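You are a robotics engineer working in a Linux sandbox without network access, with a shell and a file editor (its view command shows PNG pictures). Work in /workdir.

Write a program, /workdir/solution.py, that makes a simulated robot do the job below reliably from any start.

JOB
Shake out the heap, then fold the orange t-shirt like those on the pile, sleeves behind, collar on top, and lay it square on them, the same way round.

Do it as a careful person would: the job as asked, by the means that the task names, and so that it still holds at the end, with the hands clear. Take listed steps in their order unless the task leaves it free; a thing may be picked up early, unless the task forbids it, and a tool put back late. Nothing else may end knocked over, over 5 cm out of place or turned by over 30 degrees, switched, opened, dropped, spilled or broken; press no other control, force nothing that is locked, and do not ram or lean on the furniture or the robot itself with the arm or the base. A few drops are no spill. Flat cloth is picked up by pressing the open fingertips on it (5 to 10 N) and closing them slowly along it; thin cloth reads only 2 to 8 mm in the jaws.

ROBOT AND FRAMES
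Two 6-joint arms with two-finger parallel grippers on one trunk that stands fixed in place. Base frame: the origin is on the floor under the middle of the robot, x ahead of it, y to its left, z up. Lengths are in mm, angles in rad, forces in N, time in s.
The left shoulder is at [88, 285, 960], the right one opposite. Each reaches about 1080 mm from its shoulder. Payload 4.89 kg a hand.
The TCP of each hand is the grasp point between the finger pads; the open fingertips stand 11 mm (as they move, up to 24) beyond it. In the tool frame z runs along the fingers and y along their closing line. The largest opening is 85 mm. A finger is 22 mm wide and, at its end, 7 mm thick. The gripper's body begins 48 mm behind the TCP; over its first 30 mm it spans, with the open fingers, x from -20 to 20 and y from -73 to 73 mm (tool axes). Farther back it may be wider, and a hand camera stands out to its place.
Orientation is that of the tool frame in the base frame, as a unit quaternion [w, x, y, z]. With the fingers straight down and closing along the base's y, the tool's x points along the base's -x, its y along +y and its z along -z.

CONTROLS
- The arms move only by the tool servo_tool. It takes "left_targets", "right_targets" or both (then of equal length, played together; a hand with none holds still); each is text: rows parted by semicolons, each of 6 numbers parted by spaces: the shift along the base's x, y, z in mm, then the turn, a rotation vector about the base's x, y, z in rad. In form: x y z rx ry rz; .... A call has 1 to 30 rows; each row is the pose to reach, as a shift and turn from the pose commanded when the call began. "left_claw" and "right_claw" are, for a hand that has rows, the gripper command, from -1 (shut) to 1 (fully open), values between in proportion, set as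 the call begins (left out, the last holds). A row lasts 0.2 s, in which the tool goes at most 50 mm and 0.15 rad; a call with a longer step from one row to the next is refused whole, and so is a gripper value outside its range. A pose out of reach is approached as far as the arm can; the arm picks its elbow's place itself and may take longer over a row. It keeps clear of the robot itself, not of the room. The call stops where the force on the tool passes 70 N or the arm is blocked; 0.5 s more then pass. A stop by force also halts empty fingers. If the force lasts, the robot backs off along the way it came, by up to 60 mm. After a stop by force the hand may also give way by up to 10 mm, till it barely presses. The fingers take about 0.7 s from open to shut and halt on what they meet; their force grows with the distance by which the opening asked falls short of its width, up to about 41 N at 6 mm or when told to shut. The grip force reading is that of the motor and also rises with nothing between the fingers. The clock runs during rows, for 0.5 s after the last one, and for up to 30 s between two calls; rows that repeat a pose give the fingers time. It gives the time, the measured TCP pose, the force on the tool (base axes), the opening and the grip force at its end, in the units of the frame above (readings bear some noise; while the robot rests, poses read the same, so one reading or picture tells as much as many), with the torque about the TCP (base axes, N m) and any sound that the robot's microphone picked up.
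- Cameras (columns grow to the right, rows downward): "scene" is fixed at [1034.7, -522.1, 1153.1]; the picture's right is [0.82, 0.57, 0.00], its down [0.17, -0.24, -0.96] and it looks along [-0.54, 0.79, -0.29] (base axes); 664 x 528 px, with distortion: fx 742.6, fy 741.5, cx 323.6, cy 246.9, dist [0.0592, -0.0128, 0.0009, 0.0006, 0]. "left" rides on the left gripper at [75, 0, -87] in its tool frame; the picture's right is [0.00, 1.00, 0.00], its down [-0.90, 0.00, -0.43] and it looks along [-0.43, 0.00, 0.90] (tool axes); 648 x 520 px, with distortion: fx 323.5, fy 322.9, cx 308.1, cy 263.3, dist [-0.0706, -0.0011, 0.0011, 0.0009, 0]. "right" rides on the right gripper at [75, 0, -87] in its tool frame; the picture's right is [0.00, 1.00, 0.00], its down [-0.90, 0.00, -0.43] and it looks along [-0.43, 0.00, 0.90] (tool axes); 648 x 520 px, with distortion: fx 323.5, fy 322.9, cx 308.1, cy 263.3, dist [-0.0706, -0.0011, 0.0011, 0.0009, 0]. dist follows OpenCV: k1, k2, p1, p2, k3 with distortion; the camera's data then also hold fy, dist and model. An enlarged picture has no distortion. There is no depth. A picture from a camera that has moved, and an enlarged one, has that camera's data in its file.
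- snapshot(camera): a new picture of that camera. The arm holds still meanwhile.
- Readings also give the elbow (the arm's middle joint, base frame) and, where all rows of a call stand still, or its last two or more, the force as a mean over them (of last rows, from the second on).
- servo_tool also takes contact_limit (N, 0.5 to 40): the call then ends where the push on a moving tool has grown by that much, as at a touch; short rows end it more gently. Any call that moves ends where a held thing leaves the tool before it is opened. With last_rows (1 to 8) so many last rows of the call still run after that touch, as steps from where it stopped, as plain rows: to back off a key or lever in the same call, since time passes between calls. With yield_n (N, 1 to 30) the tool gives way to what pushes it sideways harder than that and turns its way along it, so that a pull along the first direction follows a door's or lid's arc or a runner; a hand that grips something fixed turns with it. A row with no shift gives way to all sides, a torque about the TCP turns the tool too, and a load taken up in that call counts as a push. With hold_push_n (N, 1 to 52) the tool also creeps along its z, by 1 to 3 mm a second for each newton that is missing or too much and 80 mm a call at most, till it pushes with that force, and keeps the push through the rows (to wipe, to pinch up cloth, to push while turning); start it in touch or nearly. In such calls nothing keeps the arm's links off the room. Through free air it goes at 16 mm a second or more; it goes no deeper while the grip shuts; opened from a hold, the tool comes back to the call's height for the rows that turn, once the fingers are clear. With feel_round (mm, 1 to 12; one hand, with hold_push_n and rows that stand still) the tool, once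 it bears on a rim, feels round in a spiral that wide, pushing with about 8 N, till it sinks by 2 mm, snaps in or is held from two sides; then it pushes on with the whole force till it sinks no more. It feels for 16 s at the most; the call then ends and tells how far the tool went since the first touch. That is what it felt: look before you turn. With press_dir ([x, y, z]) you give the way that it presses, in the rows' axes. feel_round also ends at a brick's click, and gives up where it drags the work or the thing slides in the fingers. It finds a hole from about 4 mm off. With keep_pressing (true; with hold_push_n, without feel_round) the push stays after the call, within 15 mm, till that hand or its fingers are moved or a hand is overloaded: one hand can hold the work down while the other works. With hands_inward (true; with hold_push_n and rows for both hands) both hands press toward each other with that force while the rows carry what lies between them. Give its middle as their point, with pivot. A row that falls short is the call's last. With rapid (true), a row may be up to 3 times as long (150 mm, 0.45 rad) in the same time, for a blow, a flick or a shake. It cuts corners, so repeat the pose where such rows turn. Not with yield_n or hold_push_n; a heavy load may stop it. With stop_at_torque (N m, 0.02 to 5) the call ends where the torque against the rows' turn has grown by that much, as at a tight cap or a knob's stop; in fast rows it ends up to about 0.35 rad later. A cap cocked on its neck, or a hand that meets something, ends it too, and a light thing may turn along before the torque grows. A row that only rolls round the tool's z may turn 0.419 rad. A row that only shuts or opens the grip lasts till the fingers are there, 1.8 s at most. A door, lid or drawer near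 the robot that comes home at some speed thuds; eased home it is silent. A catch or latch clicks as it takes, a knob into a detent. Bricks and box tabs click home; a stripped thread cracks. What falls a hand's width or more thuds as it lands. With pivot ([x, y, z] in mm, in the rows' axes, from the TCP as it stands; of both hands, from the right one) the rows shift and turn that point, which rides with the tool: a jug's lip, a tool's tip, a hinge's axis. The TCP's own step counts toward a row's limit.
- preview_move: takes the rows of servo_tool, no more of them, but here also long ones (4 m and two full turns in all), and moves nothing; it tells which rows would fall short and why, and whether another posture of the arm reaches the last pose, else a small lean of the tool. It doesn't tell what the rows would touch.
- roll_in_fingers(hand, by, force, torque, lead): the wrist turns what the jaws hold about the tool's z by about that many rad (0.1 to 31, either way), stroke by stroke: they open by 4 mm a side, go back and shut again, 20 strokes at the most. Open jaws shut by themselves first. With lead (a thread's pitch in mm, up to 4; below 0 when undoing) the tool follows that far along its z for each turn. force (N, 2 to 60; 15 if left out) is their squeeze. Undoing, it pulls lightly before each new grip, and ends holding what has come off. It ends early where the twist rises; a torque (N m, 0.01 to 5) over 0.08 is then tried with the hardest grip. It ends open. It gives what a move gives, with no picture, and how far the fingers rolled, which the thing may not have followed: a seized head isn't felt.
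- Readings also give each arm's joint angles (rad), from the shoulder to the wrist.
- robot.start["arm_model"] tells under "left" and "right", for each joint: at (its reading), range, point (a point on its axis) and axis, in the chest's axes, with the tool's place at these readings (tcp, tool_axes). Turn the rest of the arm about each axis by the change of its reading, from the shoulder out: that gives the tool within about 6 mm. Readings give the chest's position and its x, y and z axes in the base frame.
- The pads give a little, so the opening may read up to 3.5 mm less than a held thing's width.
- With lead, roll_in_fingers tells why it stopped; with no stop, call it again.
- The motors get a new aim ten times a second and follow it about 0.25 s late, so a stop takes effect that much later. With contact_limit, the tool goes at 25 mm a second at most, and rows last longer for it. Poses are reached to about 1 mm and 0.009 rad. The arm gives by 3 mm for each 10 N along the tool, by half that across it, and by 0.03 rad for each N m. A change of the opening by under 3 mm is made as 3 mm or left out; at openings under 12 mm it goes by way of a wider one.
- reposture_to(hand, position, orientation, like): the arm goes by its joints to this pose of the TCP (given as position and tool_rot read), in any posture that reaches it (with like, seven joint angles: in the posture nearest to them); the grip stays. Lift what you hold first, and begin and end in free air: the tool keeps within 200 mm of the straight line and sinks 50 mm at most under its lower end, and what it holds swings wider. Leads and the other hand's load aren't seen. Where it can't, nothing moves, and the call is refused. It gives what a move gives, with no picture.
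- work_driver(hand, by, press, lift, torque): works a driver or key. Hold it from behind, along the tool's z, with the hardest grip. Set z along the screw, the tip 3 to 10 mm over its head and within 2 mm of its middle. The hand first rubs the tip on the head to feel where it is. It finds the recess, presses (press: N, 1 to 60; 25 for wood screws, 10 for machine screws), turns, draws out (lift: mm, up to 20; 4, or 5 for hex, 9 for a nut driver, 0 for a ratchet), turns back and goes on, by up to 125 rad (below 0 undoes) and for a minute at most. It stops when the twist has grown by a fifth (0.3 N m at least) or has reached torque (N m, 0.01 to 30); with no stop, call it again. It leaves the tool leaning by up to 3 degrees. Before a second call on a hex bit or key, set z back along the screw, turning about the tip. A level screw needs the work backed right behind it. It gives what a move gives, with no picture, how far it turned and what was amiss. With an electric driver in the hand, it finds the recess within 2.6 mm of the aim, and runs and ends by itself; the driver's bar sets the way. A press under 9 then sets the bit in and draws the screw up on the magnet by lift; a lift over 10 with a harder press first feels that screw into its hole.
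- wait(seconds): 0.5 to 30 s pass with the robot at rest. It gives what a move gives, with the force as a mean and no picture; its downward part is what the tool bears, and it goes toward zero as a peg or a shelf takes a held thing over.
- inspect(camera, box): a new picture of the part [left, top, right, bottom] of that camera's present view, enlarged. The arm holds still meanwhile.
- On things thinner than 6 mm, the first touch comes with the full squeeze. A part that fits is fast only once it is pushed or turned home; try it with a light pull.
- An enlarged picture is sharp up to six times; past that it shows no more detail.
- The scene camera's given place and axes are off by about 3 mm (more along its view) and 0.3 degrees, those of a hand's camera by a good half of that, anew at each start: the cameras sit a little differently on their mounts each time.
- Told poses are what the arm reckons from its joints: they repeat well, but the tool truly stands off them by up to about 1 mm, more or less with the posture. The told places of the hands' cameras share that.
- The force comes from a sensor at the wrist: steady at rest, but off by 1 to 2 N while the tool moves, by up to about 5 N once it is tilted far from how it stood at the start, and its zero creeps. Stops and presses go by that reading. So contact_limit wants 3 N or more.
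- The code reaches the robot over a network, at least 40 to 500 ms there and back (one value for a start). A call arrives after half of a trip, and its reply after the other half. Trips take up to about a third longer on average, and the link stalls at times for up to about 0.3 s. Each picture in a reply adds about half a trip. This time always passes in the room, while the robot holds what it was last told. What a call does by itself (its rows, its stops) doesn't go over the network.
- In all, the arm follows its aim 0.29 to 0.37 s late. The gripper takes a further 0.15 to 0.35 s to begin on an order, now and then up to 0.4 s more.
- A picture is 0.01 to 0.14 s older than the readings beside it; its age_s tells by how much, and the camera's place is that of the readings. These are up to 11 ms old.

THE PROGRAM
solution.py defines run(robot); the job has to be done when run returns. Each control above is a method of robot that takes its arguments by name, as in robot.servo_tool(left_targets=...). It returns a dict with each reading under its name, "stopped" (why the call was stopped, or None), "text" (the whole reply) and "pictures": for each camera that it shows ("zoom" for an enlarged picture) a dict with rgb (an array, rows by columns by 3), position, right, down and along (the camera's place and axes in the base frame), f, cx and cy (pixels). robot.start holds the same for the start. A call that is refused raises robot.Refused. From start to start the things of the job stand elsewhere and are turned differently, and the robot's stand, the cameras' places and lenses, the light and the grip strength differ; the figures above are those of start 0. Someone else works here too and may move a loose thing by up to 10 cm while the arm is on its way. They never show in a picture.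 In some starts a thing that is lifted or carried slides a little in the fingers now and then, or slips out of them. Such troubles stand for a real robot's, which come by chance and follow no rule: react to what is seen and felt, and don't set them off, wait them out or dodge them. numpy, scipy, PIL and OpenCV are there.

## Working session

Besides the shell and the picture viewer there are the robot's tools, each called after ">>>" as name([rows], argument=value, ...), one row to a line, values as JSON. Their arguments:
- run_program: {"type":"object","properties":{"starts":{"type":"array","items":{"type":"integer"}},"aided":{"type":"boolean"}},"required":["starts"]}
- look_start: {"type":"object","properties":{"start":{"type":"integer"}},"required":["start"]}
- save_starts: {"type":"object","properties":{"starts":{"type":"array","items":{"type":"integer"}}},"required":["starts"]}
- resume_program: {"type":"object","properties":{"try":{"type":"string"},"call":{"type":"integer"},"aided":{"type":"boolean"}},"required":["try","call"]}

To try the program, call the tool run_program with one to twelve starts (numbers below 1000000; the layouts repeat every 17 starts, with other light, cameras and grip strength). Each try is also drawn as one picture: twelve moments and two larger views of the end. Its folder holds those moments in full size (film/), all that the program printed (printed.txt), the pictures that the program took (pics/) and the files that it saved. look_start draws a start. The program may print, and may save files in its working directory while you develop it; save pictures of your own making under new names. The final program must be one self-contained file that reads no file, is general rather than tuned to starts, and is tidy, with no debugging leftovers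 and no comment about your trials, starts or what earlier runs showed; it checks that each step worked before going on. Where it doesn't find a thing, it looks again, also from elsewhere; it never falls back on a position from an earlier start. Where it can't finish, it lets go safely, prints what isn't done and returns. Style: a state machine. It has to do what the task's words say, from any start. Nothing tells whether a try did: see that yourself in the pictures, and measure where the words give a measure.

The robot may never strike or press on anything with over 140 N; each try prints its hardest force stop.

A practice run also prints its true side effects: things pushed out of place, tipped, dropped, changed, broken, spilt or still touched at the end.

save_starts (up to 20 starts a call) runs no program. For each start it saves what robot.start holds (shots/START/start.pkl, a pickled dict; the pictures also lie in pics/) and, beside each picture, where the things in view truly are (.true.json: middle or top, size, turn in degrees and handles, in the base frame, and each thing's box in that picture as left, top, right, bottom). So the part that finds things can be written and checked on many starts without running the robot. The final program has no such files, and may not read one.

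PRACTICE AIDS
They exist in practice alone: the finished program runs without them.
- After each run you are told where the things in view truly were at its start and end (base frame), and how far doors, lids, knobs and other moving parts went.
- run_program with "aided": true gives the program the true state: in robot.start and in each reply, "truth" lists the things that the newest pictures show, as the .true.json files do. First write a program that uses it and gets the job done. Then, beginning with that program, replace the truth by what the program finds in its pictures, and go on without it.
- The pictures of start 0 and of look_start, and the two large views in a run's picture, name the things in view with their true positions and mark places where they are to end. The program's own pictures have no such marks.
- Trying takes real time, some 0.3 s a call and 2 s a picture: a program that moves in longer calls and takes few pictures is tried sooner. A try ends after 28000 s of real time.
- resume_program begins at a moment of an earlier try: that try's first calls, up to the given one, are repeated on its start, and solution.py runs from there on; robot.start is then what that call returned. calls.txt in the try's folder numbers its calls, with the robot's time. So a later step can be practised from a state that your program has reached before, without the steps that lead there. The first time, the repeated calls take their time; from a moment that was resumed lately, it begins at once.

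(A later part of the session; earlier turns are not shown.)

```bash
cd /workdir && cat src/b_vision.py
```

```text
# ---------------------------------------------------------------- pictures

CELL = 2.0
GRID_CORNER = np.array([200.0, -750.0])
GRID_SIZE = (540, 850)


def to_cells(xy):
    return ((np.asarray(xy, float) - GRID_CORNER) / CELL)[..., ::-1]


def to_xy(cells):
    return np.asarray(cells, float)[..., ::-1] * CELL + GRID_CORNER


def disk(radius):
    n = 2 * round(radius / CELL) + 1
    return cv2.getStructuringElement(cv2.MORPH_ELLIPSE, (n, n))


def filled(polygon, grow=0):
    """Mask of a polygon on the grid, grown or (below 0) shrunk."""
    mask = np.zeros(GRID_SIZE, np.uint8)
    cv2.fillPoly(mask, [np.round(to_cells(polygon) * 8).astype(np.int32)], 1, shift=3)
    return (cv2.dilate if grow > 0 else cv2.erode)(mask, disk(abs(grow))) > 0


def outlines(mask, least=4000):
    """Outlines of the patches of a mask, the largest first."""
    found, _ = cv2.findContours(mask.astype(np.uint8), cv2.RETR_EXTERNAL, cv2.CHAIN_APPROX_NONE)
    found = sorted(found, key=cv2.contourArea, reverse=True)
    return [to_xy(c[:, 0]) for c in found if cv2.contourArea(c) * CELL ** 2 > least]


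def project(picture, points):
    """Pixel columns and rows of points in the base frame."""
    axes = np.array([picture["right"], picture["down"], picture["along"]], float)
    q = (points - np.array(picture["position"], float)) @ axes.T
    x, y = (q[..., i] / np.maximum(q[..., 2], 1e-3) for i in (0, 1))
    k1, k2, p1, p2, k3 = picture.get("dist", np.zeros(5))
    r2 = np.minimum(x * x + y * y, 3.0)
    k = 1 + r2 * (k1 + r2 * (k2 + r2 * k3))
    u = x * k + 2 * p1 * x * y + p2 * (r2 + 2 * x * x)
    v = y * k + p1 * (r2 + 2 * y * y) + 2 * p2 * x * y
    return u * picture["f"] + picture["cx"], v * picture.get("fy", picture["f"]) + picture["cy"]


class Plan:
    """A picture redrawn on the level plane at a height, with masks of what it shows."""

    def __init__(self, picture, height):
        x, y = (GRID_CORNER[i] + CELL * np.arange(GRID_SIZE[i]) for i in (0, 1))
        grid = np.stack(np.meshgrid(x, y, [height], indexing="ij"), -1)[:, :, 0]
        u, v = (a.astype(np.float32) for a in project(picture, grid))
        rows, columns = picture["rgb"].shape[:2]
        self.seen = (u > 0) & (u < columns - 1) & (v > 0) & (v < rows - 1)
        self.rgb = cv2.remap(picture["rgb"], u, v, cv2.INTER_LINEAR)
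        r, g, b = cv2.split(cv2.GaussianBlur(self.rgb, (3, 3), 0).astype(np.float32) + 4)
        green = (g > 1.25 * r) & (g > 0.95 * b) & (g > 25)
        self.mat = cv2.morphologyEx(green.astype(np.uint8), cv2.MORPH_OPEN, disk(6)) > 0
        orange = (r > 1.6 * g) & (g > 1.12 * b) & (r > 45)
        orange = cv2.morphologyEx(orange.astype(np.uint8), cv2.MORPH_OPEN, disk(2))
        orange |= cv2.dilate(orange, disk(4)) & (r > 1.3 * g)
        self.cloth = cv2.morphologyEx(orange, cv2.MORPH_CLOSE, disk(4)) > 0

    def outline_at(self, point, without=None):
        """The outline of the cloth at or nearest to a point, or None."""
        cloth = self.cloth if without is None else self.cloth & ~without
        return max(outlines(cloth), key=lambda o: depth_in(o, point), default=None)

    def printed(self, polygon):
        """The places within a polygon that show the pale print."""
        within = filled(polygon, -8) & self.seen
        if not within.any():
            return np.zeros((0, 2))
        _, saturation, value = cv2.split(cv2.cvtColor(self.rgb, cv2.COLOR_RGB2HSV))
        pale = (saturation < 0.6 * np.median(saturation[within])) & (value >= np.median(value[within]))
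        return to_xy(np.argwhere(within & pale)[:, ::-1])

    def shows_print(self, polygon):
        return len(self.printed(polygon)) * CELL ** 2 > 700


def find_mat(plans):
    """The x of the mat's near edge and the y of its right and left ends, or None."""
    mat, seen = (np.any([getattr(plan, name) for plan in plans], axis=0) for name in ("mat", "seen"))
    columns = np.flatnonzero(mat.sum(axis=0) > 40)
    rows = mat.argmax(axis=0)[columns]
    edged = seen[np.maximum(rows - 8, 0), columns]
    if edged.sum() < 150:
        return None
    near = np.percentile(rows[edged], 35)
    columns = columns[rows < near + 40]
    (x, right), (_, left) = to_xy([(columns.min(), near), (columns.max(), near)])
    return x, right, left


def find_bare_spot(plans, point):
    """The place nearest to a point where the mat is bare for a hand's width around."""
    mat, cloth = (np.any([getattr(plan, name) for plan in plans], axis=0) for name in ("mat", "cloth"))
    bare = to_xy(np.argwhere(cv2.erode((mat & ~cloth).astype(np.uint8), disk(54)))[:, ::-1])
    return bare[np.argmin(distances(bare, point))]


def find_posts(pictures, table, edge):
    """Upright posts short of the table's edge: places that look dark at every height in every picture."""
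    dark = np.zeros(GRID_SIZE, bool)
    dark[:int((edge - GRID_CORNER[0]) / CELL)] = True
    for picture in pictures:
        limit = 0.5 * np.median(picture["rgb"].max(axis=2))
        for height in table + np.arange(-60, 181, 60):
            plan = Plan(picture, height)
            dark &= plan.seen & (plan.rgb.max(axis=2) < limit)
    return [centroid(outline) for outline in outlines(dark, 20)]


# ---------------------------------------------------------------- the shirt's shape

# Half the cut of the shirt, from the neck to the hem. Ahead is toward the collar.
CUT = np.array([(-15, 0), (-14, 25), (-8, 40), (0, 48), (-12, 58), (-47, 128),
                (-110, 240), (-196, 195), (-187, 156), (-437, 157)], float)
SHOULDER_LINE, HEM_CORNER = CUT[4:7], CUT[9]
SHIRT_LENGTH = -HEM_CORNER[0]


def on_shoulder_line(across):
    return np.array([np.interp(abs(across), SHOULDER_LINE[:, 1], SHOULDER_LINE[:, 0]), across])


class Pattern:
    """The shirt's outline, flat or folded. folds: side (1, -1) -> half width at that shoulder."""

    def __init__(self, folds=(), length=SHIRT_LENGTH, taper=0.0):
        def half(side):
            if side not in folds:
                return CUT * [1, side]
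            return np.vstack([CUT[:5], on_shoulder_line(folds[side]), (-length, folds[side] - taper)]) * [1, side]
        self.polygon = np.vstack([half(1), half(-1)[:0:-1]])
        self.points, self.normals = resample(self.polygon)


class Fit(Frame):
    """A pattern drawn onto a seen outline from a first guess, and how well the two agree."""

    def __init__(self, pattern, outline, guess):
        super().__init__(guess.origin, guess.angle)
        self.pattern, self.outline = pattern, outline
        points, normals = resample(outline)
        tree = cKDTree(np.c_[pattern.points, 25 * pattern.normals])
        for gate in (25, 18, 12, 10, 8, 8):
            p, n = self.own(points), normals @ turning(self.angle)
            nearest = tree.query(np.c_[p, 25 * n])[1]
            q, m = pattern.points[nearest], pattern.normals[nearest]
            good = (distances(p, q) < gate) & (np.sum(n * m, axis=1) > 0.8)
            if good.sum() < 8:
                break
            p, q, m = p[good], q[good], m[good]
            middle = q.mean(axis=0)
            arm = (q - middle) / 100
            rows = np.c_[m, arm[:, 0] * m[:, 1] - arm[:, 1] * m[:, 0]]
            step = np.linalg.solve(rows.T @ rows + 0.5 * np.eye(3), rows.T @ np.sum((p - q) * m, axis=1))
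            angle = self.angle + step[2] / 100
            super().__init__(self.xy(middle + step[:2]) - turning(angle) @ middle, angle)
        self.polygon = self.xy(pattern.polygon)
        drawn = np.c_[self.xy(pattern.points), 15 * pattern.normals @ turning(self.angle).T]
        self.gaps = cKDTree(np.c_[points, 15 * normals]).query(drawn)[0]
        seen, shape = filled(outline), filled(self.polygon)
        self.match = float(np.mean(np.exp(-(self.gaps / 12) ** 2)))
        self.cover = np.sum(seen & shape) / max(shape.sum(), 1)
        self.outside = np.sum(seen & ~filled(self.polygon, 8)) * CELL ** 2

    def agrees_at(self, own, radius=45):
        """The share of the pattern's edge near a point that the outline follows."""
        return float(np.mean(self.gaps[distances(self.pattern.points, own) < radius] < 14))

    def hem_corner(self, side):
        """Where the seen hem and side seam would meet, in the pattern's axes."""
        along, across = (self.own(self.outline) * [1, side] - HEM_CORNER).T
        hem = along[(np.abs(along) < 30) & (np.abs(across + 55) < 25)]
        seam = across[(np.abs(across) < 30) & (np.abs(along - 55) < 25)]
        return (HEM_CORNER + [np.median(edge) if len(edge) else 0 for edge in (hem, seam)]) * [1, side]

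    def sleeve_share(self, side):
        """The cloth seen beyond a side seam, as a share of a whole sleeve."""
        beyond = filled(self.xy(np.array([(0, 170), (0, 300), (-260, 300), (-260, 170)]) * [1, side]))
        return np.sum(beyond & filled(self.outline)) / max(np.sum(beyond & filled(self.polygon)), 1)

    def edge_near(self, own, inset):
        """The point just inside the outline nearest to a point of the pattern, and the normal there."""
        points, normals = resample(self.outline, 4.0, 3.5)
        i = np.argmin(distances(points, self.xy(own)))
        return points[i] - inset * normals[i], normals[i]


def find_pattern(pattern, outline):
    """The best fit of a pattern to an outline that may show only a part of it."""
    points, normals = (a[::2] for a in resample(outline))
    seen, own = (np.arctan2(n[:, 1], n[:, 0]) for n in (normals, pattern.normals))
    middle, own_middle = points.mean(axis=0), pattern.points.mean(axis=0)
    guesses = []
    for angle in np.arange(0, 2 * np.pi, np.pi / 30):
        i, j = np.nonzero(np.abs(wrap(seen[:, None] - own[None] - angle)) < 0.25)
        shifts = points[i] - (pattern.points[j] - own_middle) @ turning(angle).T - middle
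        votes = np.histogram2d(*shifts.T, bins=60, range=[[-240, 240]] * 2)[0]
        votes = cv2.GaussianBlur(votes, (0, 0), 0.9)
        shift = np.array(np.unravel_index(votes.argmax(), votes.shape)) * 8 - 236
        guesses.append((votes.max(), Frame(middle + shift - turning(angle) @ own_middle, angle)))
    guesses.sort(key=lambda guess: -guess[0])
    fits = [Fit(pattern, outline, guess) for _, guess in guesses[:20]]
    return max(fits, key=lambda fit: fit.match + fit.cover - fit.outside / 90000)


FLAT = Pattern()
FOLDED = Pattern({1: 89, -1: 89}, 220)


def find_folded(plan):
    """The fit of the folded shirt that shows its print, or None."""
    fits = [find_pattern(FOLDED, outline) for outline in outlines(plan.cloth, 25000) if plan.shows_print(outline)]
    fits = [fit for fit in fits if fit.match > 0.3 and fit.cover > 0.8 and plan.shows_print(fit.polygon)]
    return max(fits, key=lambda fit: fit.match, default=None)


class Box(Frame):
    """The rectangle of a folded shirt, from its outline. Ahead is toward the collar."""

    def __init__(self, outline, angle):
        points, normals = resample(outline, 3.0, 3.0)
        for gate in (0.45, 0.25, 0.2):
            off = wrap(4 * (np.arctan2(normals[:, 1], normals[:, 0]) - angle)) / 4
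            angle += np.sum(off[np.abs(off) < gate]) / max(np.sum(np.abs(off) < gate), 1)
        p, n = points @ turning(angle), normals @ turning(angle)
        edges = p[n[:, 0] < -0.85, 0], p[n[:, 1] < -0.85, 1], p[n[:, 1] > 0.85, 1]
        if min(map(len, edges)) < 10:
            raise Trouble("the folded shirt has no straight edges")
        bottom, right, left = map(np.median, edges)
        low, high = np.array([bottom, right]), np.array([p[:, 0].max(), left])
        super().__init__(turning(angle) @ (low + high) / 2, angle)
        self.size = high - low
        self.length, self.width = self.size
        self.sticks_out = float(np.max(np.abs(self.own(points)) - self.size / 2))

    @property
    def polygon(self):
        return self.xy(np.array([(1, 1), (1, -1), (-1, -1), (-1, 1)]) * self.size / 2)
```

```bash
cd /workdir && sed -n 1,420p src/d_job.py
```

```text
class Span:
    """Two hands that hold one edge of the cloth and move as one."""

    def __init__(self, arms):
        left, right = (arms.at(hand)[:2] for hand in HANDS)
        self.middle = (left + right) / 2
        self.gap = norm(left - right)
        self.angle = angle_of(left - right) - np.pi / 2
        self.yaws = {hand: arms.at(hand)[3] - self.angle for hand in HANDS}

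    def poses(self, middle, z, angle, wider=0.0, leans=(0.0, 0.0)):
        """Both TCP poses, with the fingertips about a middle and at height z."""
        frame = Frame(middle, angle)
        return {hand: behind(pose(frame.xy((0, SIDE[hand] * (self.gap + wider) / 2)), z,
                                  angle + self.yaws[hand], lean * frame.ahead)) for hand, lean in zip(HANDS, leans)}


# The held edge's progress and height in a fold, as shares of its whole way. The flap hangs
# about plumb from it: on a lower path it drags the shirt along, on a steeper one it pleats.
ARCH_UP = [(0.08, 0.14), (0.3, 0.36), (0.48, 0.48), (0.58, 0.45)]
ARCH_DOWN = [(0.97, 0.06), (1.0, 0.0)]


def drape(length, t):
    """Reach and height of the held edge of cloth that lies flat at t = 0 and hangs at t = pi / 2."""
    return length * abs(math.cos(t)) ** 1.48, length * math.sin(t) ** 1.48


# ---------------------------------------------------------------- the place of work

class Bench(Frame):
    """Where each step is done. The shirt is spread with its hem near the origin and its collar ahead.

    eye           the hand whose camera looks over the bench
    parking       where each hand waits
    trails        for each hand that may shake the shirt, from where to where it then trails it
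    drawing       the axes along which the shirt is drawn out
    sleeve_hands  the hand that takes the sleeve in each side fold
    hem_pull      how far short of its flat place, and how high, the hem is held to draw the shirt nearer
    packet        where the folded shirt is taken up, with its fold ahead
    stacking      where the pile stands to receive it
    leans         how the left and the right hand lean as they lay it on the pile
    pile_aside    where the pile waits meanwhile, if it is in the way
    shirt_aside   where the shirt is put down after trouble
    """


class SideBench(Bench):
    """The robot faces the table's long side: there is room beside the pile, in reach of both hands."""

    def __init__(self, near, right, pile):
        super().__init__((near, max(min(0, pile.polygon[:, 1].min() - 300), right + 250)), 0)
        self.eye = "right"
        self.parking = {hand: self.xy((-30, 380 * SIDE[hand])) for hand in HANDS}
        self.trails = {hand: self.xy([(130, -280 * SIDE[hand]), (130, 235 * SIDE[hand])]) for hand in HANDS}
        self.drawing = Frame(self.origin, 0)
        self.sleeve_hands = {1: "left", -1: "right"}
        self.hem_pull = (0, 15)
        self.packet = Frame(self.xy((130, -105)), 0)
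        self.stacking = self.xy((150, 160))
        self.leans = (0.5, 0.5)
        self.pile_aside = None
        self.shirt_aside = self.xy((150, -170))


class EndBench(Bench):
    """The table's end lies before the left arm, and the right hand reaches only round its near corner."""

    def __init__(self, near, right):
        corner = Frame((near, right), 0)
        super().__init__(corner.xy((114, 174)), 0.25)
        self.eye = "left"
        self.parking = {"left": corner.xy((70, 490)), "right": corner.xy((180, -220))}
        self.trails = {"left": corner.xy([(355, 50), (305, 535)])}
        self.drawing = Frame(corner.xy((170, 275)), -0.26)
        self.sleeve_hands = {1: "left", -1: "left"}
        self.hem_pull = (115, 200)
        self.packet = Frame(corner.xy((415, 112)), -0.25)
        self.stacking = corner.xy((175, 215))
        self.leans = (0.0, 0.5)
        self.pile_aside = corner.xy((105, 565))
        self.shirt_aside = corner.xy((430, 150))


# ---------------------------------------------------------------- the job

TABLE_HEIGHT, PILE_HEIGHT = 730.0, 42.0      # first guesses; both are felt before they matter
BENCH_VIEW = [90, 0, 530, 353]               # the part of a hand's picture that is clear of the fingers
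SPACING = 68.0                               # how far from its middle each hand grips the folded shirt
TAPER = 8.0                                  # the side folds run inward toward the hem, which ends hidden
ALL_LAYERS = 4.8                             # the least opening with the whole fold in the jaws
MOST_VISITS = 24


class Job:
    """The states of the job. Each is a method that returns the next state, or None at the end."""

    def __init__(self, robot):
        self.arms = Arms(robot)
        self.visits = Counter()
        self.table = TABLE_HEIGHT
        self.pile_top = TABLE_HEIGHT + PILE_HEIGHT
        self.mat = None           # x of the mat's near edge, y of its right and left ends
        self.bench = None         # the place of work
        self.pile = None          # the pile as last seen
        self.home = None          # where the pile belongs, once it has been moved
        self.fetched = False      # whether it stands on the bench
        self.where = None         # where the shirt was last seen or put
        self.shirt = None         # its last Fit or Box
        self.folds = {}           # the side folds made so far
        self.grips = {}           # the fingertip poses for the next touch or pinch
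        self.on_pile = False      # whether it was laid on the pile
        self.spreads = 0          # how often it was spread since it was last shaken out
        self.left_to_do = "the shirt is not shaken out, folded or laid on the pile"

    def run(self, state=None):
        state = state or self.survey
        try:
            while state:
                self.visits[state.__name__] += 1
                if self.visits[state.__name__] > MOST_VISITS:
                    raise GiveUp(f"too many attempts at '{state.__name__}'")
                state = self.attempt(state)
            print("Done: the shirt lies folded on the pile.")
        except GiveUp as reason:
            self.stand_down()
            print(f"Not done: {self.left_to_do} ({reason}).")

    def attempt(self, state):
        try:
            return state()
        except Missed as miss:
            print(f"{state.__name__}: {miss}")
            return state
        except (Trouble, ValueError) as trouble:
            print(f"{state.__name__}: {trouble}")
            return self.recover

    # ------------------------------------------------------------ looking

    def parked(self, hand):
        return pose(self.bench.parking[hand], self.table + 220, self.bench.angle)

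    def park(self, *hands):
        self.arms.go({hand: self.parked(hand) for hand in hands}, opening=OPEN)

    def out_of_the_way(self, hand):
        return shifted(self.parked(hand), (-60, 100 * SIDE[hand]), 50)

    def on_table(self, point):
        near, right, _ = self.mat
        return point[0] > near + 10 and point[1] > right

    def look_at_bench(self, hand=None, aside=20):
        """The plan of the bench and the shirt's outline in it."""
        hand = hand or self.bench.eye
        view = pose(self.bench.xy((50, aside * SIDE[hand])), self.table + 470, self.bench.angle, 0.13 * self.bench.ahead)
        goals = {hand: view}
        if not self.arms.holding:
            goals[OTHER[hand]] = self.parked(OTHER[hand])
        self.arms.go(goals, opening=OPEN)
        plan = Plan(self.arms.picture(hand, BENCH_VIEW), self.table + 4)
        return plan, plan.outline_at(self.where, without=filled(self.pile.polygon, 25))

    def look_down(self, hand, point, surface):
        """The plan of a surface from a camera plumb over a point."""
        for side in (SIDE[hand], -SIDE[hand]):
            for lean in np.arange(0, 1.0, 0.03):
                view = pose(point, surface + 410, -side * np.pi / 2, (lean, 0.27 * side))
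                view[:3] -= rotation(view).apply(CAMERA_IN_TOOL)
                if posture(hand, view)[0] > 8:
                    break
            if not self.arms.posts or self.arms.room(hand, view) > 4:
                break
        self.arms.go({hand: view, OTHER[hand]: self.parked(OTHER[hand])}, rest=1, opening=OPEN)
        return Plan(self.arms.picture(hand), surface)

    def look_at_pile(self):
        """Measure the pile from above, following it if it is not where it was."""
        point = self.pile.origin
        for aside in ((0, 0), (0, -100), (-100, 0), (0, 60)):
            plan = self.look_down("left", point + aside, self.pile_top - 12)
            fit = find_folded(plan)
            if fit is None:
                continue
            outline = outlines(plan.cloth & filled(fit.polygon, 40))[0]
            box = Box(outline, fit.angle)
            if box.own(plan.printed(fit.polygon).mean(axis=0))[0] > 0:
                box = Box(outline, fit.angle + np.pi)
            if norm(box.origin - point - aside) < 45:
                return box
            point = box.origin
        raise Trouble("the pile is not in sight")

    # ------------------------------------------------------------ finding things

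    def survey(self):
        """Find the mat, the pile and the shirt, and choose the place of work."""
        pictures = []
        for x, lean in ((640, 0.13), (600, -0.35), (680, 0.45)):
            self.arms.go({hand: pose((x, 180 + 200 * SIDE[hand]), self.table + 470, 0, (lean, 0)) for hand in HANDS},
                         rest=1, opening=OPEN)
            pictures += [self.arms.picture(hand) for hand in HANDS]
            plans = [Plan(picture, self.table) for picture in pictures]
            mat = find_mat(plans)
            piles = [fit for fit in (find_folded(Plan(picture, self.pile_top - 20)) for picture in pictures) if fit]
            if mat is None or not piles:
                continue
            pile = max(piles, key=lambda fit: fit.match)
            heaps = [outline for plan in plans for outline in outlines(plan.cloth & ~filled(pile.polygon, 60), 12000)]
            if heaps:
                break
        else:
            raise GiveUp("the mat, the pile or the shirt is not in sight")
        self.where = np.mean([centroid(outline) for outline in heaps], axis=0)
        self.pile = Box(pile.polygon, pile.angle)
        if self.bench is not None:
            return self.make_room
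        near, right, _ = self.mat = mat
        if right > -150:
            self.bench, self.arms.posts = EndBench(near, right), find_posts(pictures[-2:], self.table, near - 20)
        else:
            self.bench = SideBench(near, right, pile)
        hand = self.bench.eye
        self.grips = {hand: pose(find_bare_spot(plans, self.bench.xy((60, 200 * SIDE[hand]))), self.table)}
        return self.measure

    def measure(self):
        """Feel the heights of the pile and the table, and take the pile's size."""
        self.pile = self.look_at_pile()
        self.pile_top = self.arms.touch("left", self.pressing_pose(self.pile_top), 25)
        self.pile = self.look_at_pile()
        ((hand, tips),) = self.grips.items()
        self.table = self.arms.touch(hand, tips, 25)
        self.arms.lift(hand)
        return self.make_room

    def make_room(self):
        """Slide the pile off the bench, if it stands there."""
        place = self.home if self.bench.pile_aside is None else self.bench.pile_aside
        if place is not None:
            self.pile = self.look_at_pile()
            if norm(self.pile.origin - place) > 25:
                self.move_pile(place, self.pile_top)
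                return self.make_room
        self.fetched = False
        return self.find_end

    def pressing_pose(self, z, shift=(0, 0)):
        """On the pile, with the arm kept back from the mat's left end before and after a shift."""
        back = np.clip(self.pile.origin[1] + max(shift[1], 0) + 155 - self.mat[2], 0, 45)
        return pose(self.pile.origin - (0, back), z, self.pile.angle - np.pi / 2)

    def move_pile(self, place, top):
        """Slide the pile to a place. Returns the height at which its top was felt."""
        if self.home is None:
            self.home = self.pile.origin
        shift = place - self.pile.origin
        top = self.arms.touch("left", self.pressing_pose(top, shift), 32)
        self.arms.slide("left", 14, shift + 9 * unit(shift))
        self.pile.origin = place
        return top

    # ------------------------------------------------------------ shaking out

    def find_end(self):
        """Choose the end of the heap that lies farthest out, on the side away from the pile."""
        for _ in range(3):
            hand = "left" if self.where[1] > -80 else "right"
            plan = self.look_down(hand, self.where, self.table + 10)
            outline = plan.outline_at(self.where, without=filled(self.pile.polygon, 25))
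            if outline is None:
                return self.survey
            was, self.where = self.where, centroid(outline)
            if norm(self.where - was) < 50:
                break
        ends = outline[np.argsort(-distances(outline, self.where) - 0.15 * distances(outline, self.pile.origin))][::8]
        for end in ends:
            inward = unit(outline[distances(outline, end) < 50].mean(axis=0) - end)
            point = end + 32 * inward
            if not self.on_table(point) or depth_in(self.pile.polygon, point) > -45:
                continue
            for hand in self.bench.trails:
                tips = self.arms.pinch_pose(hand, point, self.table, inward)
                if tips is not None:
                    self.grips = {hand: tips}
                    return self.pick_up
        raise GiveUp("the shirt lies out of reach")

    def pick_up(self):
        (hand,) = self.grips
        self.park(OTHER[hand])
        try:
            self.arms.pinch(self.grips, 40, above=140)
        except Missed:
            return self.find_end
        return self.shake_out

    def shake_out(self):
        """Let the shirt hang from one hand, shake it, and trail it along the bench."""
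        (hand,) = self.arms.holding
        side, here = SIDE[hand], self.arms.at(hand)

        start, end = self.bench.trails[hand]

        def over(share, height, yaw, lean=(0, 0)):
            return pose(start + share * (end - start), self.table + height, self.bench.angle - side * yaw, lean)

        self.arms.go({hand: [pose(here[:2], max(here[2], self.table + 220), here[3]), over(0.66, 570, 0.4)],
                      OTHER[hand]: self.out_of_the_way(OTHER[hand])}, opening=OPEN)
        self.arms.shake(80)
        self.arms.go({hand: over(0, 550, 0.5, (0.4, -0.5 * side))}, rest=2)
        self.arms.go({hand: [over(0.06, 410, 0.5), over(0.54, 170, 0.4), over(1, 45, 0.3)]}, step=40)
        self.where, self.spreads = (start + end) / 2, 0
        return self.draw_out

    def draw_out(self):
        """Take the trailing corner too, pull the shirt taut between the hands and lay it out."""
        (holder,) = self.arms.holding
        hand = OTHER[holder]
        _, outline = self.look_at_bench(hand, 120)
        if outline is None:
            raise Trouble("the trailing corner is not in sight")
        end = outline[np.argmax(distances(outline, self.arms.position(holder)[:2]))]
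        inward = unit(outline[distances(outline, end) < 50].mean(axis=0) - end)
        tips = self.arms.pinch_pose(hand, end + 20 * inward, self.table, perp(inward))
        if tips is None or not self.on_table(tips):
            raise Trouble("the trailing corner is out of reach")
        self.arms.pinch({hand: tips}, 40, above=90)
        span = self.stretch(self.bench.drawing, 290)
        if span.gap < 370 and hand in self.bench.trails:
            self.arms.let_go([holder])
            return self.shake_out
        self.lay(span, self.bench.drawing, 290, 355, 35)
        return self.judge

    def stretch(self, axes, hanging):
        """Lift what both hands hold over the bench and move them apart till it is taut."""
        span, middle, z = Span(self.arms), axes.xy((150, 0)), self.table + hanging + 36
        self.arms.go(together(span.poses(0.7 * span.middle + 0.3 * middle, self.table + 146, span.angle),
                              span.poses(middle, z, axes.angle)), step=40)
        for _ in range(4):
            if self.arms.go(Span(self.arms).poses(middle, z, axes.angle, wider=70), contact_limit=3):
                break
        span = Span(self.arms)
        span.gap -= 6
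        return span

    def lay(self, span, axes, hanging, start, end):
        """Lower hanging cloth while drawing it from one depth on the bench to another."""
        def at(depth, height):
            return span.poses(axes.xy((depth, 0)), self.table + height, axes.angle)

        way = np.sign(end - start)
        self.arms.go(at(start, hanging + 36), step=40, rest=2)
        self.arms.go(together(at(start + 20 * way, hanging - 34), at(end - 30 * way, 39), at(end, 14)), step=35)
        self.arms.let_go(HANDS)
        self.where = axes.xy((170, 0))

    def judge(self):
        """See how the shirt lies and choose what it needs next."""
        plan, outline = self.look_at_bench()
        if outline is None:
            return self.survey
        self.where, self.folds = centroid(outline), {}
        self.shirt = fit = find_pattern(FLAT, outline)
        if fit.match < 0.27 or fit.cover < 0.5 or fit.outside > 3000:
            return self.find_end
        back_up = not plan.shows_print(outline)
        if back_up and self.lies_flat(fit):
            self.left_to_do = "the shirt is not folded or laid on the pile"
            return self.fold_side
        # Each hand needs the half of the shirt that lies on its side once the shirt is face down.
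        sides = {hand: SIDE[hand] * (1 if back_up else -1) for hand in HANDS}
        self.grips = self.sleeve_grips(fit, sides)
        if self.grips and self.spreads < (3 if self.sleeves_open(fit) else 1):
            return self.spread
        self.grips = self.corner_grip(fit, sides)
        return self.pick_up if self.grips else self.find_end

    def sleeve_grips(self, fit, sides):
        """Pinches on the tops of both sleeves, if the shoulders lie open and the hands need not cross."""
        if max(fit.agrees_at(on_shoulder_line(70 * side), 70) for side in (1, -1)) < 0.6:
            return None
        edges = {hand: fit.edge_near(on_shoulder_line(165 * sides[hand]), 8) for hand in HANDS}
        if unit(edges["left"][0] - edges["right"][0])[1] < 0.4:
            return None
        grips = {hand: self.arms.pinch_pose(hand, point, self.table, normal, self.bench.angle - 0.8 * SIDE[hand])
                 for hand, (point, normal) in edges.items()}
        return grips if all(tips is not None and self.on_table(tips) for tips in grips.values()) else None

    def corner_grip(self, fit, sides):
        """A pinch on a corner of the hem, if one lies open."""
        seen = {hand: fit.agrees_at(HEM_CORNER * [1, sides[hand]]) for hand in self.bench.trails}
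        for hand in sorted(seen, key=seen.get, reverse=True):
            point, normal = fit.edge_near(HEM_CORNER * [1, sides[hand]], 18)
            tips = self.arms.pinch_pose(hand, point, self.table, perp(normal))
            if seen[hand] > 0.4 and tips is not None and self.on_table(tips):
                return {hand: tips}
        return None

    @staticmethod
    def sleeves_open(fit):
        return min(fit.sleeve_share(side) for side in (1, -1)) > 0.85

    def lies_flat(self, fit):
        hem = self.bench.own(fit.xy((-SHIRT_LENGTH, 0)))
        placed = abs(wrap(fit.angle - self.bench.angle)) < 0.15 and 0 < hem[0] < 75 and abs(hem[1]) < 60
        sharp = all(fit.agrees_at(HEM_CORNER * [1, side], 70) > 0.7
                    and depth_in(fit.outline, fit.xy(fit.hem_corner(side))) > -9.5 for side in (1, -1))
        return placed and sharp and fit.match > 0.68 and fit.cover > 0.94 and self.sleeves_open(fit)

    def spread(self):
        """Hold the shirt by both sleeves, shake it and lay it face down, collar away."""
        try:
            self.arms.pinch(self.grips, 30, above=90)
        except Missed:
            return self.judge
        self.spreads += 1
        span = self.stretch(self.bench, 390)
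```

```bash
cd /workdir && sed -n 421,900p src/d_job.py; cat src/hook.py; cat tmp/mk.sh
```

```text
        self.arms.shake(110)
        self.lay(span, self.bench, 390, -30, 372)
        return self.judge

    # ------------------------------------------------------------ folding

    def look_at_folds(self):
        """Follow the shirt through its side folds; one that went wrong shows in the outline."""
        _, outline = self.look_at_bench()
        if outline is None:
            raise Trouble("the shirt is not in sight")
        self.shirt = fit = Fit(Pattern(self.folds, taper=TAPER), outline, self.shirt)
        if fit.match < 0.55 or fit.cover < 0.9 or fit.outside > 2500:
            raise Trouble("the shirt is not folded neatly")
        own = fit.own(outline)
        for side in self.folds:
            edge = (side * own[:, 1] > 40) & (own[:, 0] < -60) & (own[:, 0] > 30 - SHIRT_LENGTH)
            self.folds[side] = float(np.median(own[edge] @ (-TAPER / SHIRT_LENGTH, side)))
        return fit, own

    def fold_side(self):
        """Fold one side with its sleeve onto the back."""
        fit, own = self.look_at_folds()
        side = -1 if 1 in self.folds else 1
        half = self.pile.width / 2 + 1
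        line = half + np.clip(half - self.folds.get(-side, half), -8, 8)
        far = self.bench.sleeve_hands[side]
        near = OTHER[far]
        tip = own[np.argmax(own @ unit((0.3, side)))]
        corners = {far: (tip - (12, 14 * side), 12, 0.3, 16), near: (fit.hem_corner(side) + (25, -8 * side), 8, 0.4, 10)}
        tips, paths = {}, {}
        for hand, (corner, depth, lean, lands) in corners.items():
            point = inside(fit.outline, fit.xy(corner), depth)
            lean = self.arms.within_reach(hand, behind(pose(point, self.table, fit.angle, lean * fit.ahead)))[4:]
            tips[hand] = pose(point, self.table, angle_of(lean), lean)
            way = 2 * (fit.own(point) @ (-TAPER / SHIRT_LENGTH, side) - line - 1.5)
            paths[hand] = [behind(shifted(tips[hand], -side * fit.left * way * share, lands * share + way * height))
                           for share, height in ARCH_UP + ARCH_DOWN]
        self.arms.pinch(tips, 26)
        self.arms.go(paths, step=25)
        self.arms.let_go(HANDS, 30)
        self.arms.go({far: shifted(self.arms.at(far), 260 * SIDE[far] * fit.left, 60),
                      near: shifted(self.arms.at(near), 60 * SIDE[near] * fit.left - 30 * fit.ahead)})
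        self.folds[side] = line
        return self.fold_hem if len(self.folds) == 2 else self.fold_side

    def fold_hem(self):
        """Draw the shirt nearer by its hem and lay the hem over onto the shoulders."""
        fit, own = self.look_at_folds()

        def middle(along):
            across = own[np.abs(own[:, 0] - along) < 20, 1]
            return (np.median(across[across > 30]) + np.median(across[across < -30])) / 2

        hem = np.median(own[(np.abs(own[:, 1]) < 75) & (own[:, 0] < -300), 0])
        grip = fit.xy((hem + 12, middle(hem + 35)))
        strip = Frame(grip, angle_of(fit.xy((-70, middle(-70))) - grip))
        self.arms.pinch({hand: pose(strip.xy((0, SPACING * SIDE[hand])), self.table, strip.angle - SIDE[hand] * np.pi / 2)
                         for hand in HANDS}, 40)
        span = Span(self.arms)
        start = strip.xy((-max(self.bench.own(fit.origin)[0] - 290, 30), 0))
        spared, height = self.bench.hem_pull
        self.arms.go(together(span.poses(strip.xy((-15, 0)), self.table + 15, strip.angle),
                              span.poses(start + spared * strip.ahead, self.table + height, strip.angle)), step=30)

        def swing(end, part):
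            way = norm(end - start)
            return together(*(span.poses(start + (end - start) * share, self.table + 15 + 8 * share + way * height,
                                         angle_of(end - start)) for share, height in part if share * way > spared + 20))

        short = np.clip(2 * self.pile.length + hem + 12, 14, 22)
        strip = Frame(start, strip.angle)
        self.arms.go(swing(strip.xy((-hem - 24 - short, 0)), ARCH_UP), step=35, rest=1)
        collar = self.find_collar(strip, -hem - 24)
        away = unit(collar - start)
        self.arms.go(swing(collar - short * away, ARCH_DOWN), step=35)
        self.arms.let_go(HANDS, 30, sweep=35 * away)
        self.where = collar - away * self.pile.length / 2
        self.left_to_do = "the shirt is not laid on the pile"
        return self.turn_shirt

    def find_collar(self, strip, along):
        """The middle of the collar end, which each hand sees past its fingers on its own side."""
        ends = []
        for hand in HANDS:
            outline = Plan(self.arms.picture(hand), self.table + 6).outline_at(strip.xy((along - 60, 0)))
            own = strip.own(outline if outline is not None else np.zeros((0, 2))) * [1, SIDE[hand]]
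            own = own[(np.abs(own[:, 0] - along + 30) < 80) & (own[:, 1] > 0) & (own[:, 1] < 130)]
            tip = own[:, 0].max(initial=0)
            edge = own[(own[:, 0] < tip - 45) & (own[:, 0] > tip - 90) & (own[:, 1] > 55), 1]
            if len(edge) < 8 or abs(tip - along) > 45:
                raise Trouble("the shoulders are not in sight")
            ends.append((tip, SIDE[hand] * np.median(edge)))
        print("collar", round(along), np.round(ends).tolist())  #DEV
        return strip.xy(np.mean(ends, axis=0))

    def look_at_packet(self):
        """Measure the folded shirt from above."""
        for _ in range(3):
            plan = self.look_down(self.bench.eye, self.where, self.table + 15)
            outline = plan.outline_at(self.where, without=filled(self.pile.polygon, 20))
            if outline is None:
                break
            was, self.shirt = self.where, Box(outline, self.shirt.angle)
            self.where = self.shirt.origin
            if norm(self.where - was) < 45:
                return self.shirt
        raise Trouble("the shirt is not in sight")

    def turn_shirt(self):
        """Slide the folded shirt round on the table, till its fold points away."""
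        box = self.look_at_packet()
        if np.abs(box.size - self.pile.size + (8, 0)).max() > 20 or box.sticks_out > 12:
            raise Trouble("the shirt is not folded neatly")
        place = self.bench.packet
        turn = wrap(place.angle + np.pi - box.angle)
        if abs(turn) < 0.2 and norm(place.origin - box.origin) < 22:
            return self.fetch_pile
        self.park("left")
        self.arms.touch("right", pose(box.origin, self.table + 22, self.bench.angle - turn / 2), 24)
        self.arms.slide("right", 3, place.origin - box.origin, turn)
        self.where, self.shirt = place.origin, Frame(place.origin, box.angle + turn)
        return self.turn_shirt

    # ------------------------------------------------------------ stacking

    def fetch_pile(self):
        """Slide the pile to where both hands reach over it."""
        self.pile = self.look_at_pile()
        if norm(self.pile.origin - self.bench.stacking) < 22:
            return self.take_up
        self.fetched = True
        self.move_pile(self.bench.stacking, self.pile_top)
        return self.fetch_pile

    def take_up(self):
        """Pinch the fold at both its corners, through all the layers."""
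        box = self.look_at_packet()
        for depth in (16, 22, 26):
            self.arms.pinch({hand: pose(box.xy((depth - box.length / 2, -SPACING * SIDE[hand])), self.table + 4,
                                        wrap(box.angle + np.pi) - SIDE[hand] * np.pi / 2) for hand in HANDS},
                            2 * depth + 18)
            if min(self.arms.width(hand) for hand in HANDS) > ALL_LAYERS:
                return self.stack
            self.arms.let_go(HANDS, 50)
        raise Trouble("the fingers do not get the whole fold")

    def stack(self):
        """Lift the shirt till it hangs, lay it chest up on the pile, collar first, and draw it into place."""
        span, pile, box = Span(self.arms), self.pile, self.shirt
        length, away = box.length - 16, span.angle
        top = self.pile_top + length + 45
        rise = [span.poses(box.xy((box.length / 2 - drape(length, t)[0] - 25 * t, 0)),
                           self.table + 20 + drape(length, t)[1], away, 3 * t) for t in np.linspace(0, np.pi / 2, 6)[1:]]
        hanging = box.xy((box.length / 2 - 45, 0))
        self.arms.go(together(*rise, span.poses(hanging, top, away, 5)), step=30)
        self.arms.go(span.poses(hanging, top, away, 20), step=3, contact_limit=3)
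        span, leans = Span(self.arms), np.array(self.bench.leans)
        beyond, turn = pile.length / 2 + 35, wrap(pile.angle - away)
        self.on_pile = True
        self.arms.go(together(*(span.poses(hanging + share * (pile.xy((beyond, 0)) - hanging), top, away + share * turn,
                                           -3, share * leans) for share in np.linspace(0, 1, 7)[1:])), step=30, rest=3)

        def over_pile(along, height):
            return span.poses(pile.xy((along, 0)), self.pile_top + height, away + turn, -3, leans)

        self.arms.go(together(*(over_pile(beyond - drape(length, t)[0], 19 + drape(length, t)[1] - 9 * t)
                                for t in np.linspace(1.45, 0, 8)), over_pile(32 - pile.length / 2, 18)), step=25)
        self.arms.let_go(HANDS, 30, sweep=-40 * pile.ahead, rise=8)
        return self.check_stack

    def check_stack(self):
        """See that the shirt lies square on the pile with its print up, here and back in the pile's place."""
        plan = self.look_down("left", self.pile.origin, self.pile_top + 10)
        outline = plan.outline_at(self.pile.origin)
        if outline is None or not plan.shows_print(outline):
            raise Trouble("the shirt does not lie chest up on the pile")
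        box = Box(outline, self.pile.angle)
        along, across = box.own(plan.printed(outline).mean(axis=0))
        print("print at", round(along), round(across))  #DEV
        square = np.abs(box.size - self.pile.size).max() < 22 and box.sticks_out < 13
        if not square or abs(across) > 16 or abs(along + 41) > 11:
            raise Trouble("the shirt does not lie neatly on the pile")
        self.pile.origin = box.origin
        self.left_to_do = "the pile is not back in its place"
        if self.home is not None and norm(box.origin - self.home) > 12:
            return self.return_stack
        self.park(*HANDS)
        return None

    def return_stack(self):
        """Slide the pile, with the shirt on it, back to where it stood."""
        if self.move_pile(self.home, self.pile_top + 22) < self.pile_top + 4:
            raise Trouble("the pile has not grown")
        return self.check_stack

    # ------------------------------------------------------------ after trouble

    def recover(self):
        """Keep the shirt in one hand if it is still held, and start again from how things lie."""
        arms = self.arms
        self.left_to_do = "the shirt is not folded or laid on the pile"
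        if len(arms.holding) == 2:
            arms.let_go(["right"])
        pile_in_use = self.on_pile or self.fetched
        if arms.holding:
            return self.put_aside if pile_in_use or arms.holding[0] not in self.bench.trails else self.shake_out
        arms.let_go(HANDS, OPEN)
        if pile_in_use:
            return self.clear_pile
        return self.judge if self.visits["find_end"] else self.survey

    def clear_pile(self):
        """Take off what lies on or against the pile."""
        plan = self.look_down("left", self.pile.origin, self.pile_top - 12)
        outline = plan.outline_at(self.pile.origin)
        if outline is None:
            raise GiveUp("the pile is not in sight")
        end = min(outline, key=lambda point: depth_in(self.pile.polygon, point))
        inward = unit(self.pile.origin - end)
        if depth_in(self.pile.polygon, end) < -70:
            tips = self.arms.pinch_pose("left", end + 25 * inward, self.table, perp(inward))
        elif self.on_pile:
            tips = pose(self.pile.origin, self.pile_top + 20, self.pile.angle - np.pi / 2)
        else:
            return self.make_room
        if tips is None:
            raise GiveUp("the shirt lies out of reach")
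        self.on_pile = False
        self.arms.pinch({"left": tips}, 50, above=120)
        return self.put_aside

    def put_aside(self):
        """Lift the shirt clear of the pile and lay it down beside it."""
        (hand,) = self.arms.holding
        here, self.where = self.arms.at(hand), self.bench.shirt_aside
        self.arms.go({hand: [pose(here[:2], self.table + 560, here[3]), pose(self.where, self.table + 560),
                             pose(self.where, self.table + 110)],
                      OTHER[hand]: self.out_of_the_way(OTHER[hand])}, opening=OPEN)
        self.arms.let_go([hand], OPEN)
        self.on_pile = False
        return self.clear_pile

    def stand_down(self):
        """Put down what is held, give the pile its place back and lift the hands clear."""
        if self.bench is None:
            return
        for step in (self.put_down, self.put_pile_back, lambda: self.park(*HANDS)):
            try:
                step()
            except Trouble as trouble:
                print(f"stand_down: {trouble}")

    def put_down(self):
        if len(self.arms.holding) == 2:
            self.arms.let_go(["right"])
        if self.arms.holding:
            self.put_aside()
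        self.arms.let_go(HANDS, OPEN)

    def put_pile_back(self):
        if self.home is not None and norm(self.pile.origin - self.home) > 20:
            self.move_pile(self.home, self.pile_top + 15)


def run(robot):
    Job(robot).run()


# ================= development hook =================
import time as _time, pickle as _pickle, os as _os, traceback as _tb
_LOG=[]; _N=[0]; _T0=_time.time(); _PLAN=[None]; _DRAW=[]; _STATE=['']; _K=[0]
def log(*a):
    if not _LOG: _LOG.append(open('log.txt','w'))
    __import__('builtins').print(*a,file=_LOG[0],flush=True)
def print(*a): log('PRINT',*a)
def I(v): return np.round(v).astype(int).tolist()
def _flush():
    p=_PLAN[0]; _PLAN[0]=None
    if p is None or p.state=='survey' and not _DRAW: _DRAW.clear(); return
    im=p.rgb.copy(); txt=[]
    for kind,d in _DRAW:
        if kind=='poly': cv2.polylines(im,[np.round(to_cells(d)*8).astype(np.int32)],True,(255,255,0),1,cv2.LINE_AA,3)
        elif kind=='pt': cv2.circle(im,tuple(int(v) for v in to_cells(d[:2])),3,(0,80,255),-1)
        else: txt.append(d)
    c,r=p.focus
    c0,r0=np.maximum(to_cells(np.array(c)-r).astype(int),0); n=int(r)
    im=im[r0:r0+n,c0:c0+n][::-1,::-1]; im=cv2.resize(im,(360,360),interpolation=cv2.INTER_CUBIC)
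    for k,t in enumerate([f'{p.n} {p.state}']+txt[-2:]): cv2.putText(im,t,(3,354-14*k),0,0.42,(255,255,255),1,cv2.LINE_AA)
    _K[0]+=1; cv2.imwrite('v%03d_%s.png'%(p.n,p.state),im[:,:,::-1]); _DRAW.clear()
_plan_init=Plan.__init__
def _pi(self,picture,height):
    _plan_init(self,picture,height); _flush(); self.n=_N[0]; self.state=_STATE[0]; c=picture['position']
    self.focus=((c[0]+255,c[1]+20),330) if 'dist' not in picture or not np.any(picture['dist']) else (((800,c[1]),400) if self.state=='survey' else ((c[0]+100,c[1]),220) if c[2]<1030 else (c[:2],190))
    _PLAN[0]=self
Plan.__init__=_pi
_inside=[0]; _fp=find_pattern
def _note(f):
    t='m%.2f c%.2f o%d a%d %s'%(f.match,f.cover,f.outside,math.degrees(f.angle),I(f.origin)); log('   fit',t); _DRAW.extend([('poly',f.polygon),('txt',t)])
def find_pattern(*a):
    _inside[0]=1; f=_fp(*a); _inside[0]=0; _note(f); return f
_fit_init=Fit.__init__
def _fi(self,*a):
    _fit_init(self,*a)
    if not _inside[0]: _note(self)
Fit.__init__=_fi
_box_init=Box.__init__
def _bi(self,*a):
    _box_init(self,*a); t='%s %s a%.1f out%d'%(I(self.origin),I(self.size),math.degrees(self.angle),self.sticks_out); log('   box',t)
    _DRAW[:]=[('poly',self.polygon),('txt',t)]
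Box.__init__=_bi
_pinch=Arms.pinch
def _p(self,tips,*a,**k):
    _DRAW.extend(('pt',q) for q in tips.values()); _flush(); return _pinch(self,tips,*a,**k)
Arms.pinch=_p
_play=Arms.play
def _pl(self,paths,*a,**k):
    if self.posts:
        c=[min(distances(posture(h,q)[1],p).min()-70 for q in path for p in self.posts) for h,path in paths.items()]
        if min(c)<25: log('   post clearance',list(paths),I(c),I(self.posts))
    return _play(self,paths,*a,**k)
Arms.play=_pl
class _Spy:
    def __init__(s,r): s.r=r; s.start=r.start; s.Refused=r.Refused; s.arms=None
    def __getattr__(s,name):
        def call(**kw):
            r=getattr(s.r,name)(**kw); _N[0]+=1
            if 'left_position' in r and s.arms:
                s.arms.reading=r; a=s.arms
                log(_N[0],'r%.0f t%.0f'%(_time.time()-_T0,r['time_s']),(r.get('stopped') or '')[17:80],
                    *['%s%s y%.2f l%.2f F%s w%s'%(h[0].upper(),I(a.position(h)),a.at(h)[3],norm(a.at(h)[4:]),I(r[h+'_contact_force']),r[h+'_grip_width']) for h in HANDS if h+'_targets' in kw])
                extra=[l for l in r['text'].split('\n') if l and not l.startswith(('left','right','chest','time_s','stopped'))]
                if extra: log('   text',' | '.join(extra)[:300])
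            elif r.get('truth'):
                for t in r['truth']:
                    if 'orange' in t['name']: log('   truth',{k:(I(t[k]) if k!='lies_open' else t[k]) for k in t if k in('centre','yaw','top_z','own_corners','neck','lies_open')})
            return r
        return call
def _pack(v):
    if isinstance(v,(Frame,Pattern)): return {'__c':type(v).__name__,**{k:_pack(x) for k,x in v.__dict__.items()}}
    return v
def _unpack(v):
    if isinstance(v,dict) and '__c' in v:
        o=object.__new__(globals()[v['__c']]); o.__dict__.update({k:_unpack(x) for k,x in v.items() if k!='__c' and not(k=='polygon' and v['__c']=='Box')}); return o
    return v
_attempt=Job.attempt
def _a(self,state):
    n=state.__name__; log('== %s (after call %d)'%(n,_N[0]),'table %.1f top %.1f'%(self.table,self.pile_top),self.folds or '')
    _pickle.dump((n,self.arms.holding,{'posts':self.arms.posts,**{k:_pack(v) for k,v in self.__dict__.items() if k!='arms'}}),open('state_%d_%s.pkl'%(_N[0],n),'wb'))
    if self.visits[n]>STOP.get(n,99) or self.arms.reading['time_s']>LIMIT: _flush(); raise SystemError('stop at '+n)
    _STATE[0]=n
    return _attempt(self,state)
Job.attempt=_a
STOP={}; LIMIT=1e9; RESUME=None; EXTRA=None
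def run(robot):
    spy=_Spy(robot); job=Job(spy); spy.arms=job.arms; state=None
    try:
        if RESUME:
            n,job.arms.holding,d=_pickle.load(open(RESUME,'rb')); job.__dict__.update({k:_unpack(v) for k,v in d.items()})
            job.arms.posts=job.__dict__.pop('posts',[])
            _N[0]=int(_os.path.basename(RESUME).split('_')[1]); job.visits[n]-=1; state=getattr(job,n)
            if 'left_position' not in robot.start: job.arms.reading=spy.wait(seconds=0.5)
        if EXTRA: state=EXTRA(job,state)
        if state or not EXTRA: job.run(state)
    except SystemError as e: log(e)
    except Exception: log(_tb.format_exc()); __import__('builtins').print('CRASH')
    _flush()
#!/bin/bash
# mk.sh 'python settings' | mk.sh final
cd /workdir; cat src/a_geometry.py src/b_vision.py src/c_arms.py src/d_job.py > solution.py
if [ "$1" != final ]; then cat src/hook.py >> solution.py; [ -n "$2" ] && cat $2 >> solution.py; echo "$1" >> solution.py; else sed -i '/#DEV$/d' solution.py; fi
python3 -c "import solution"
```

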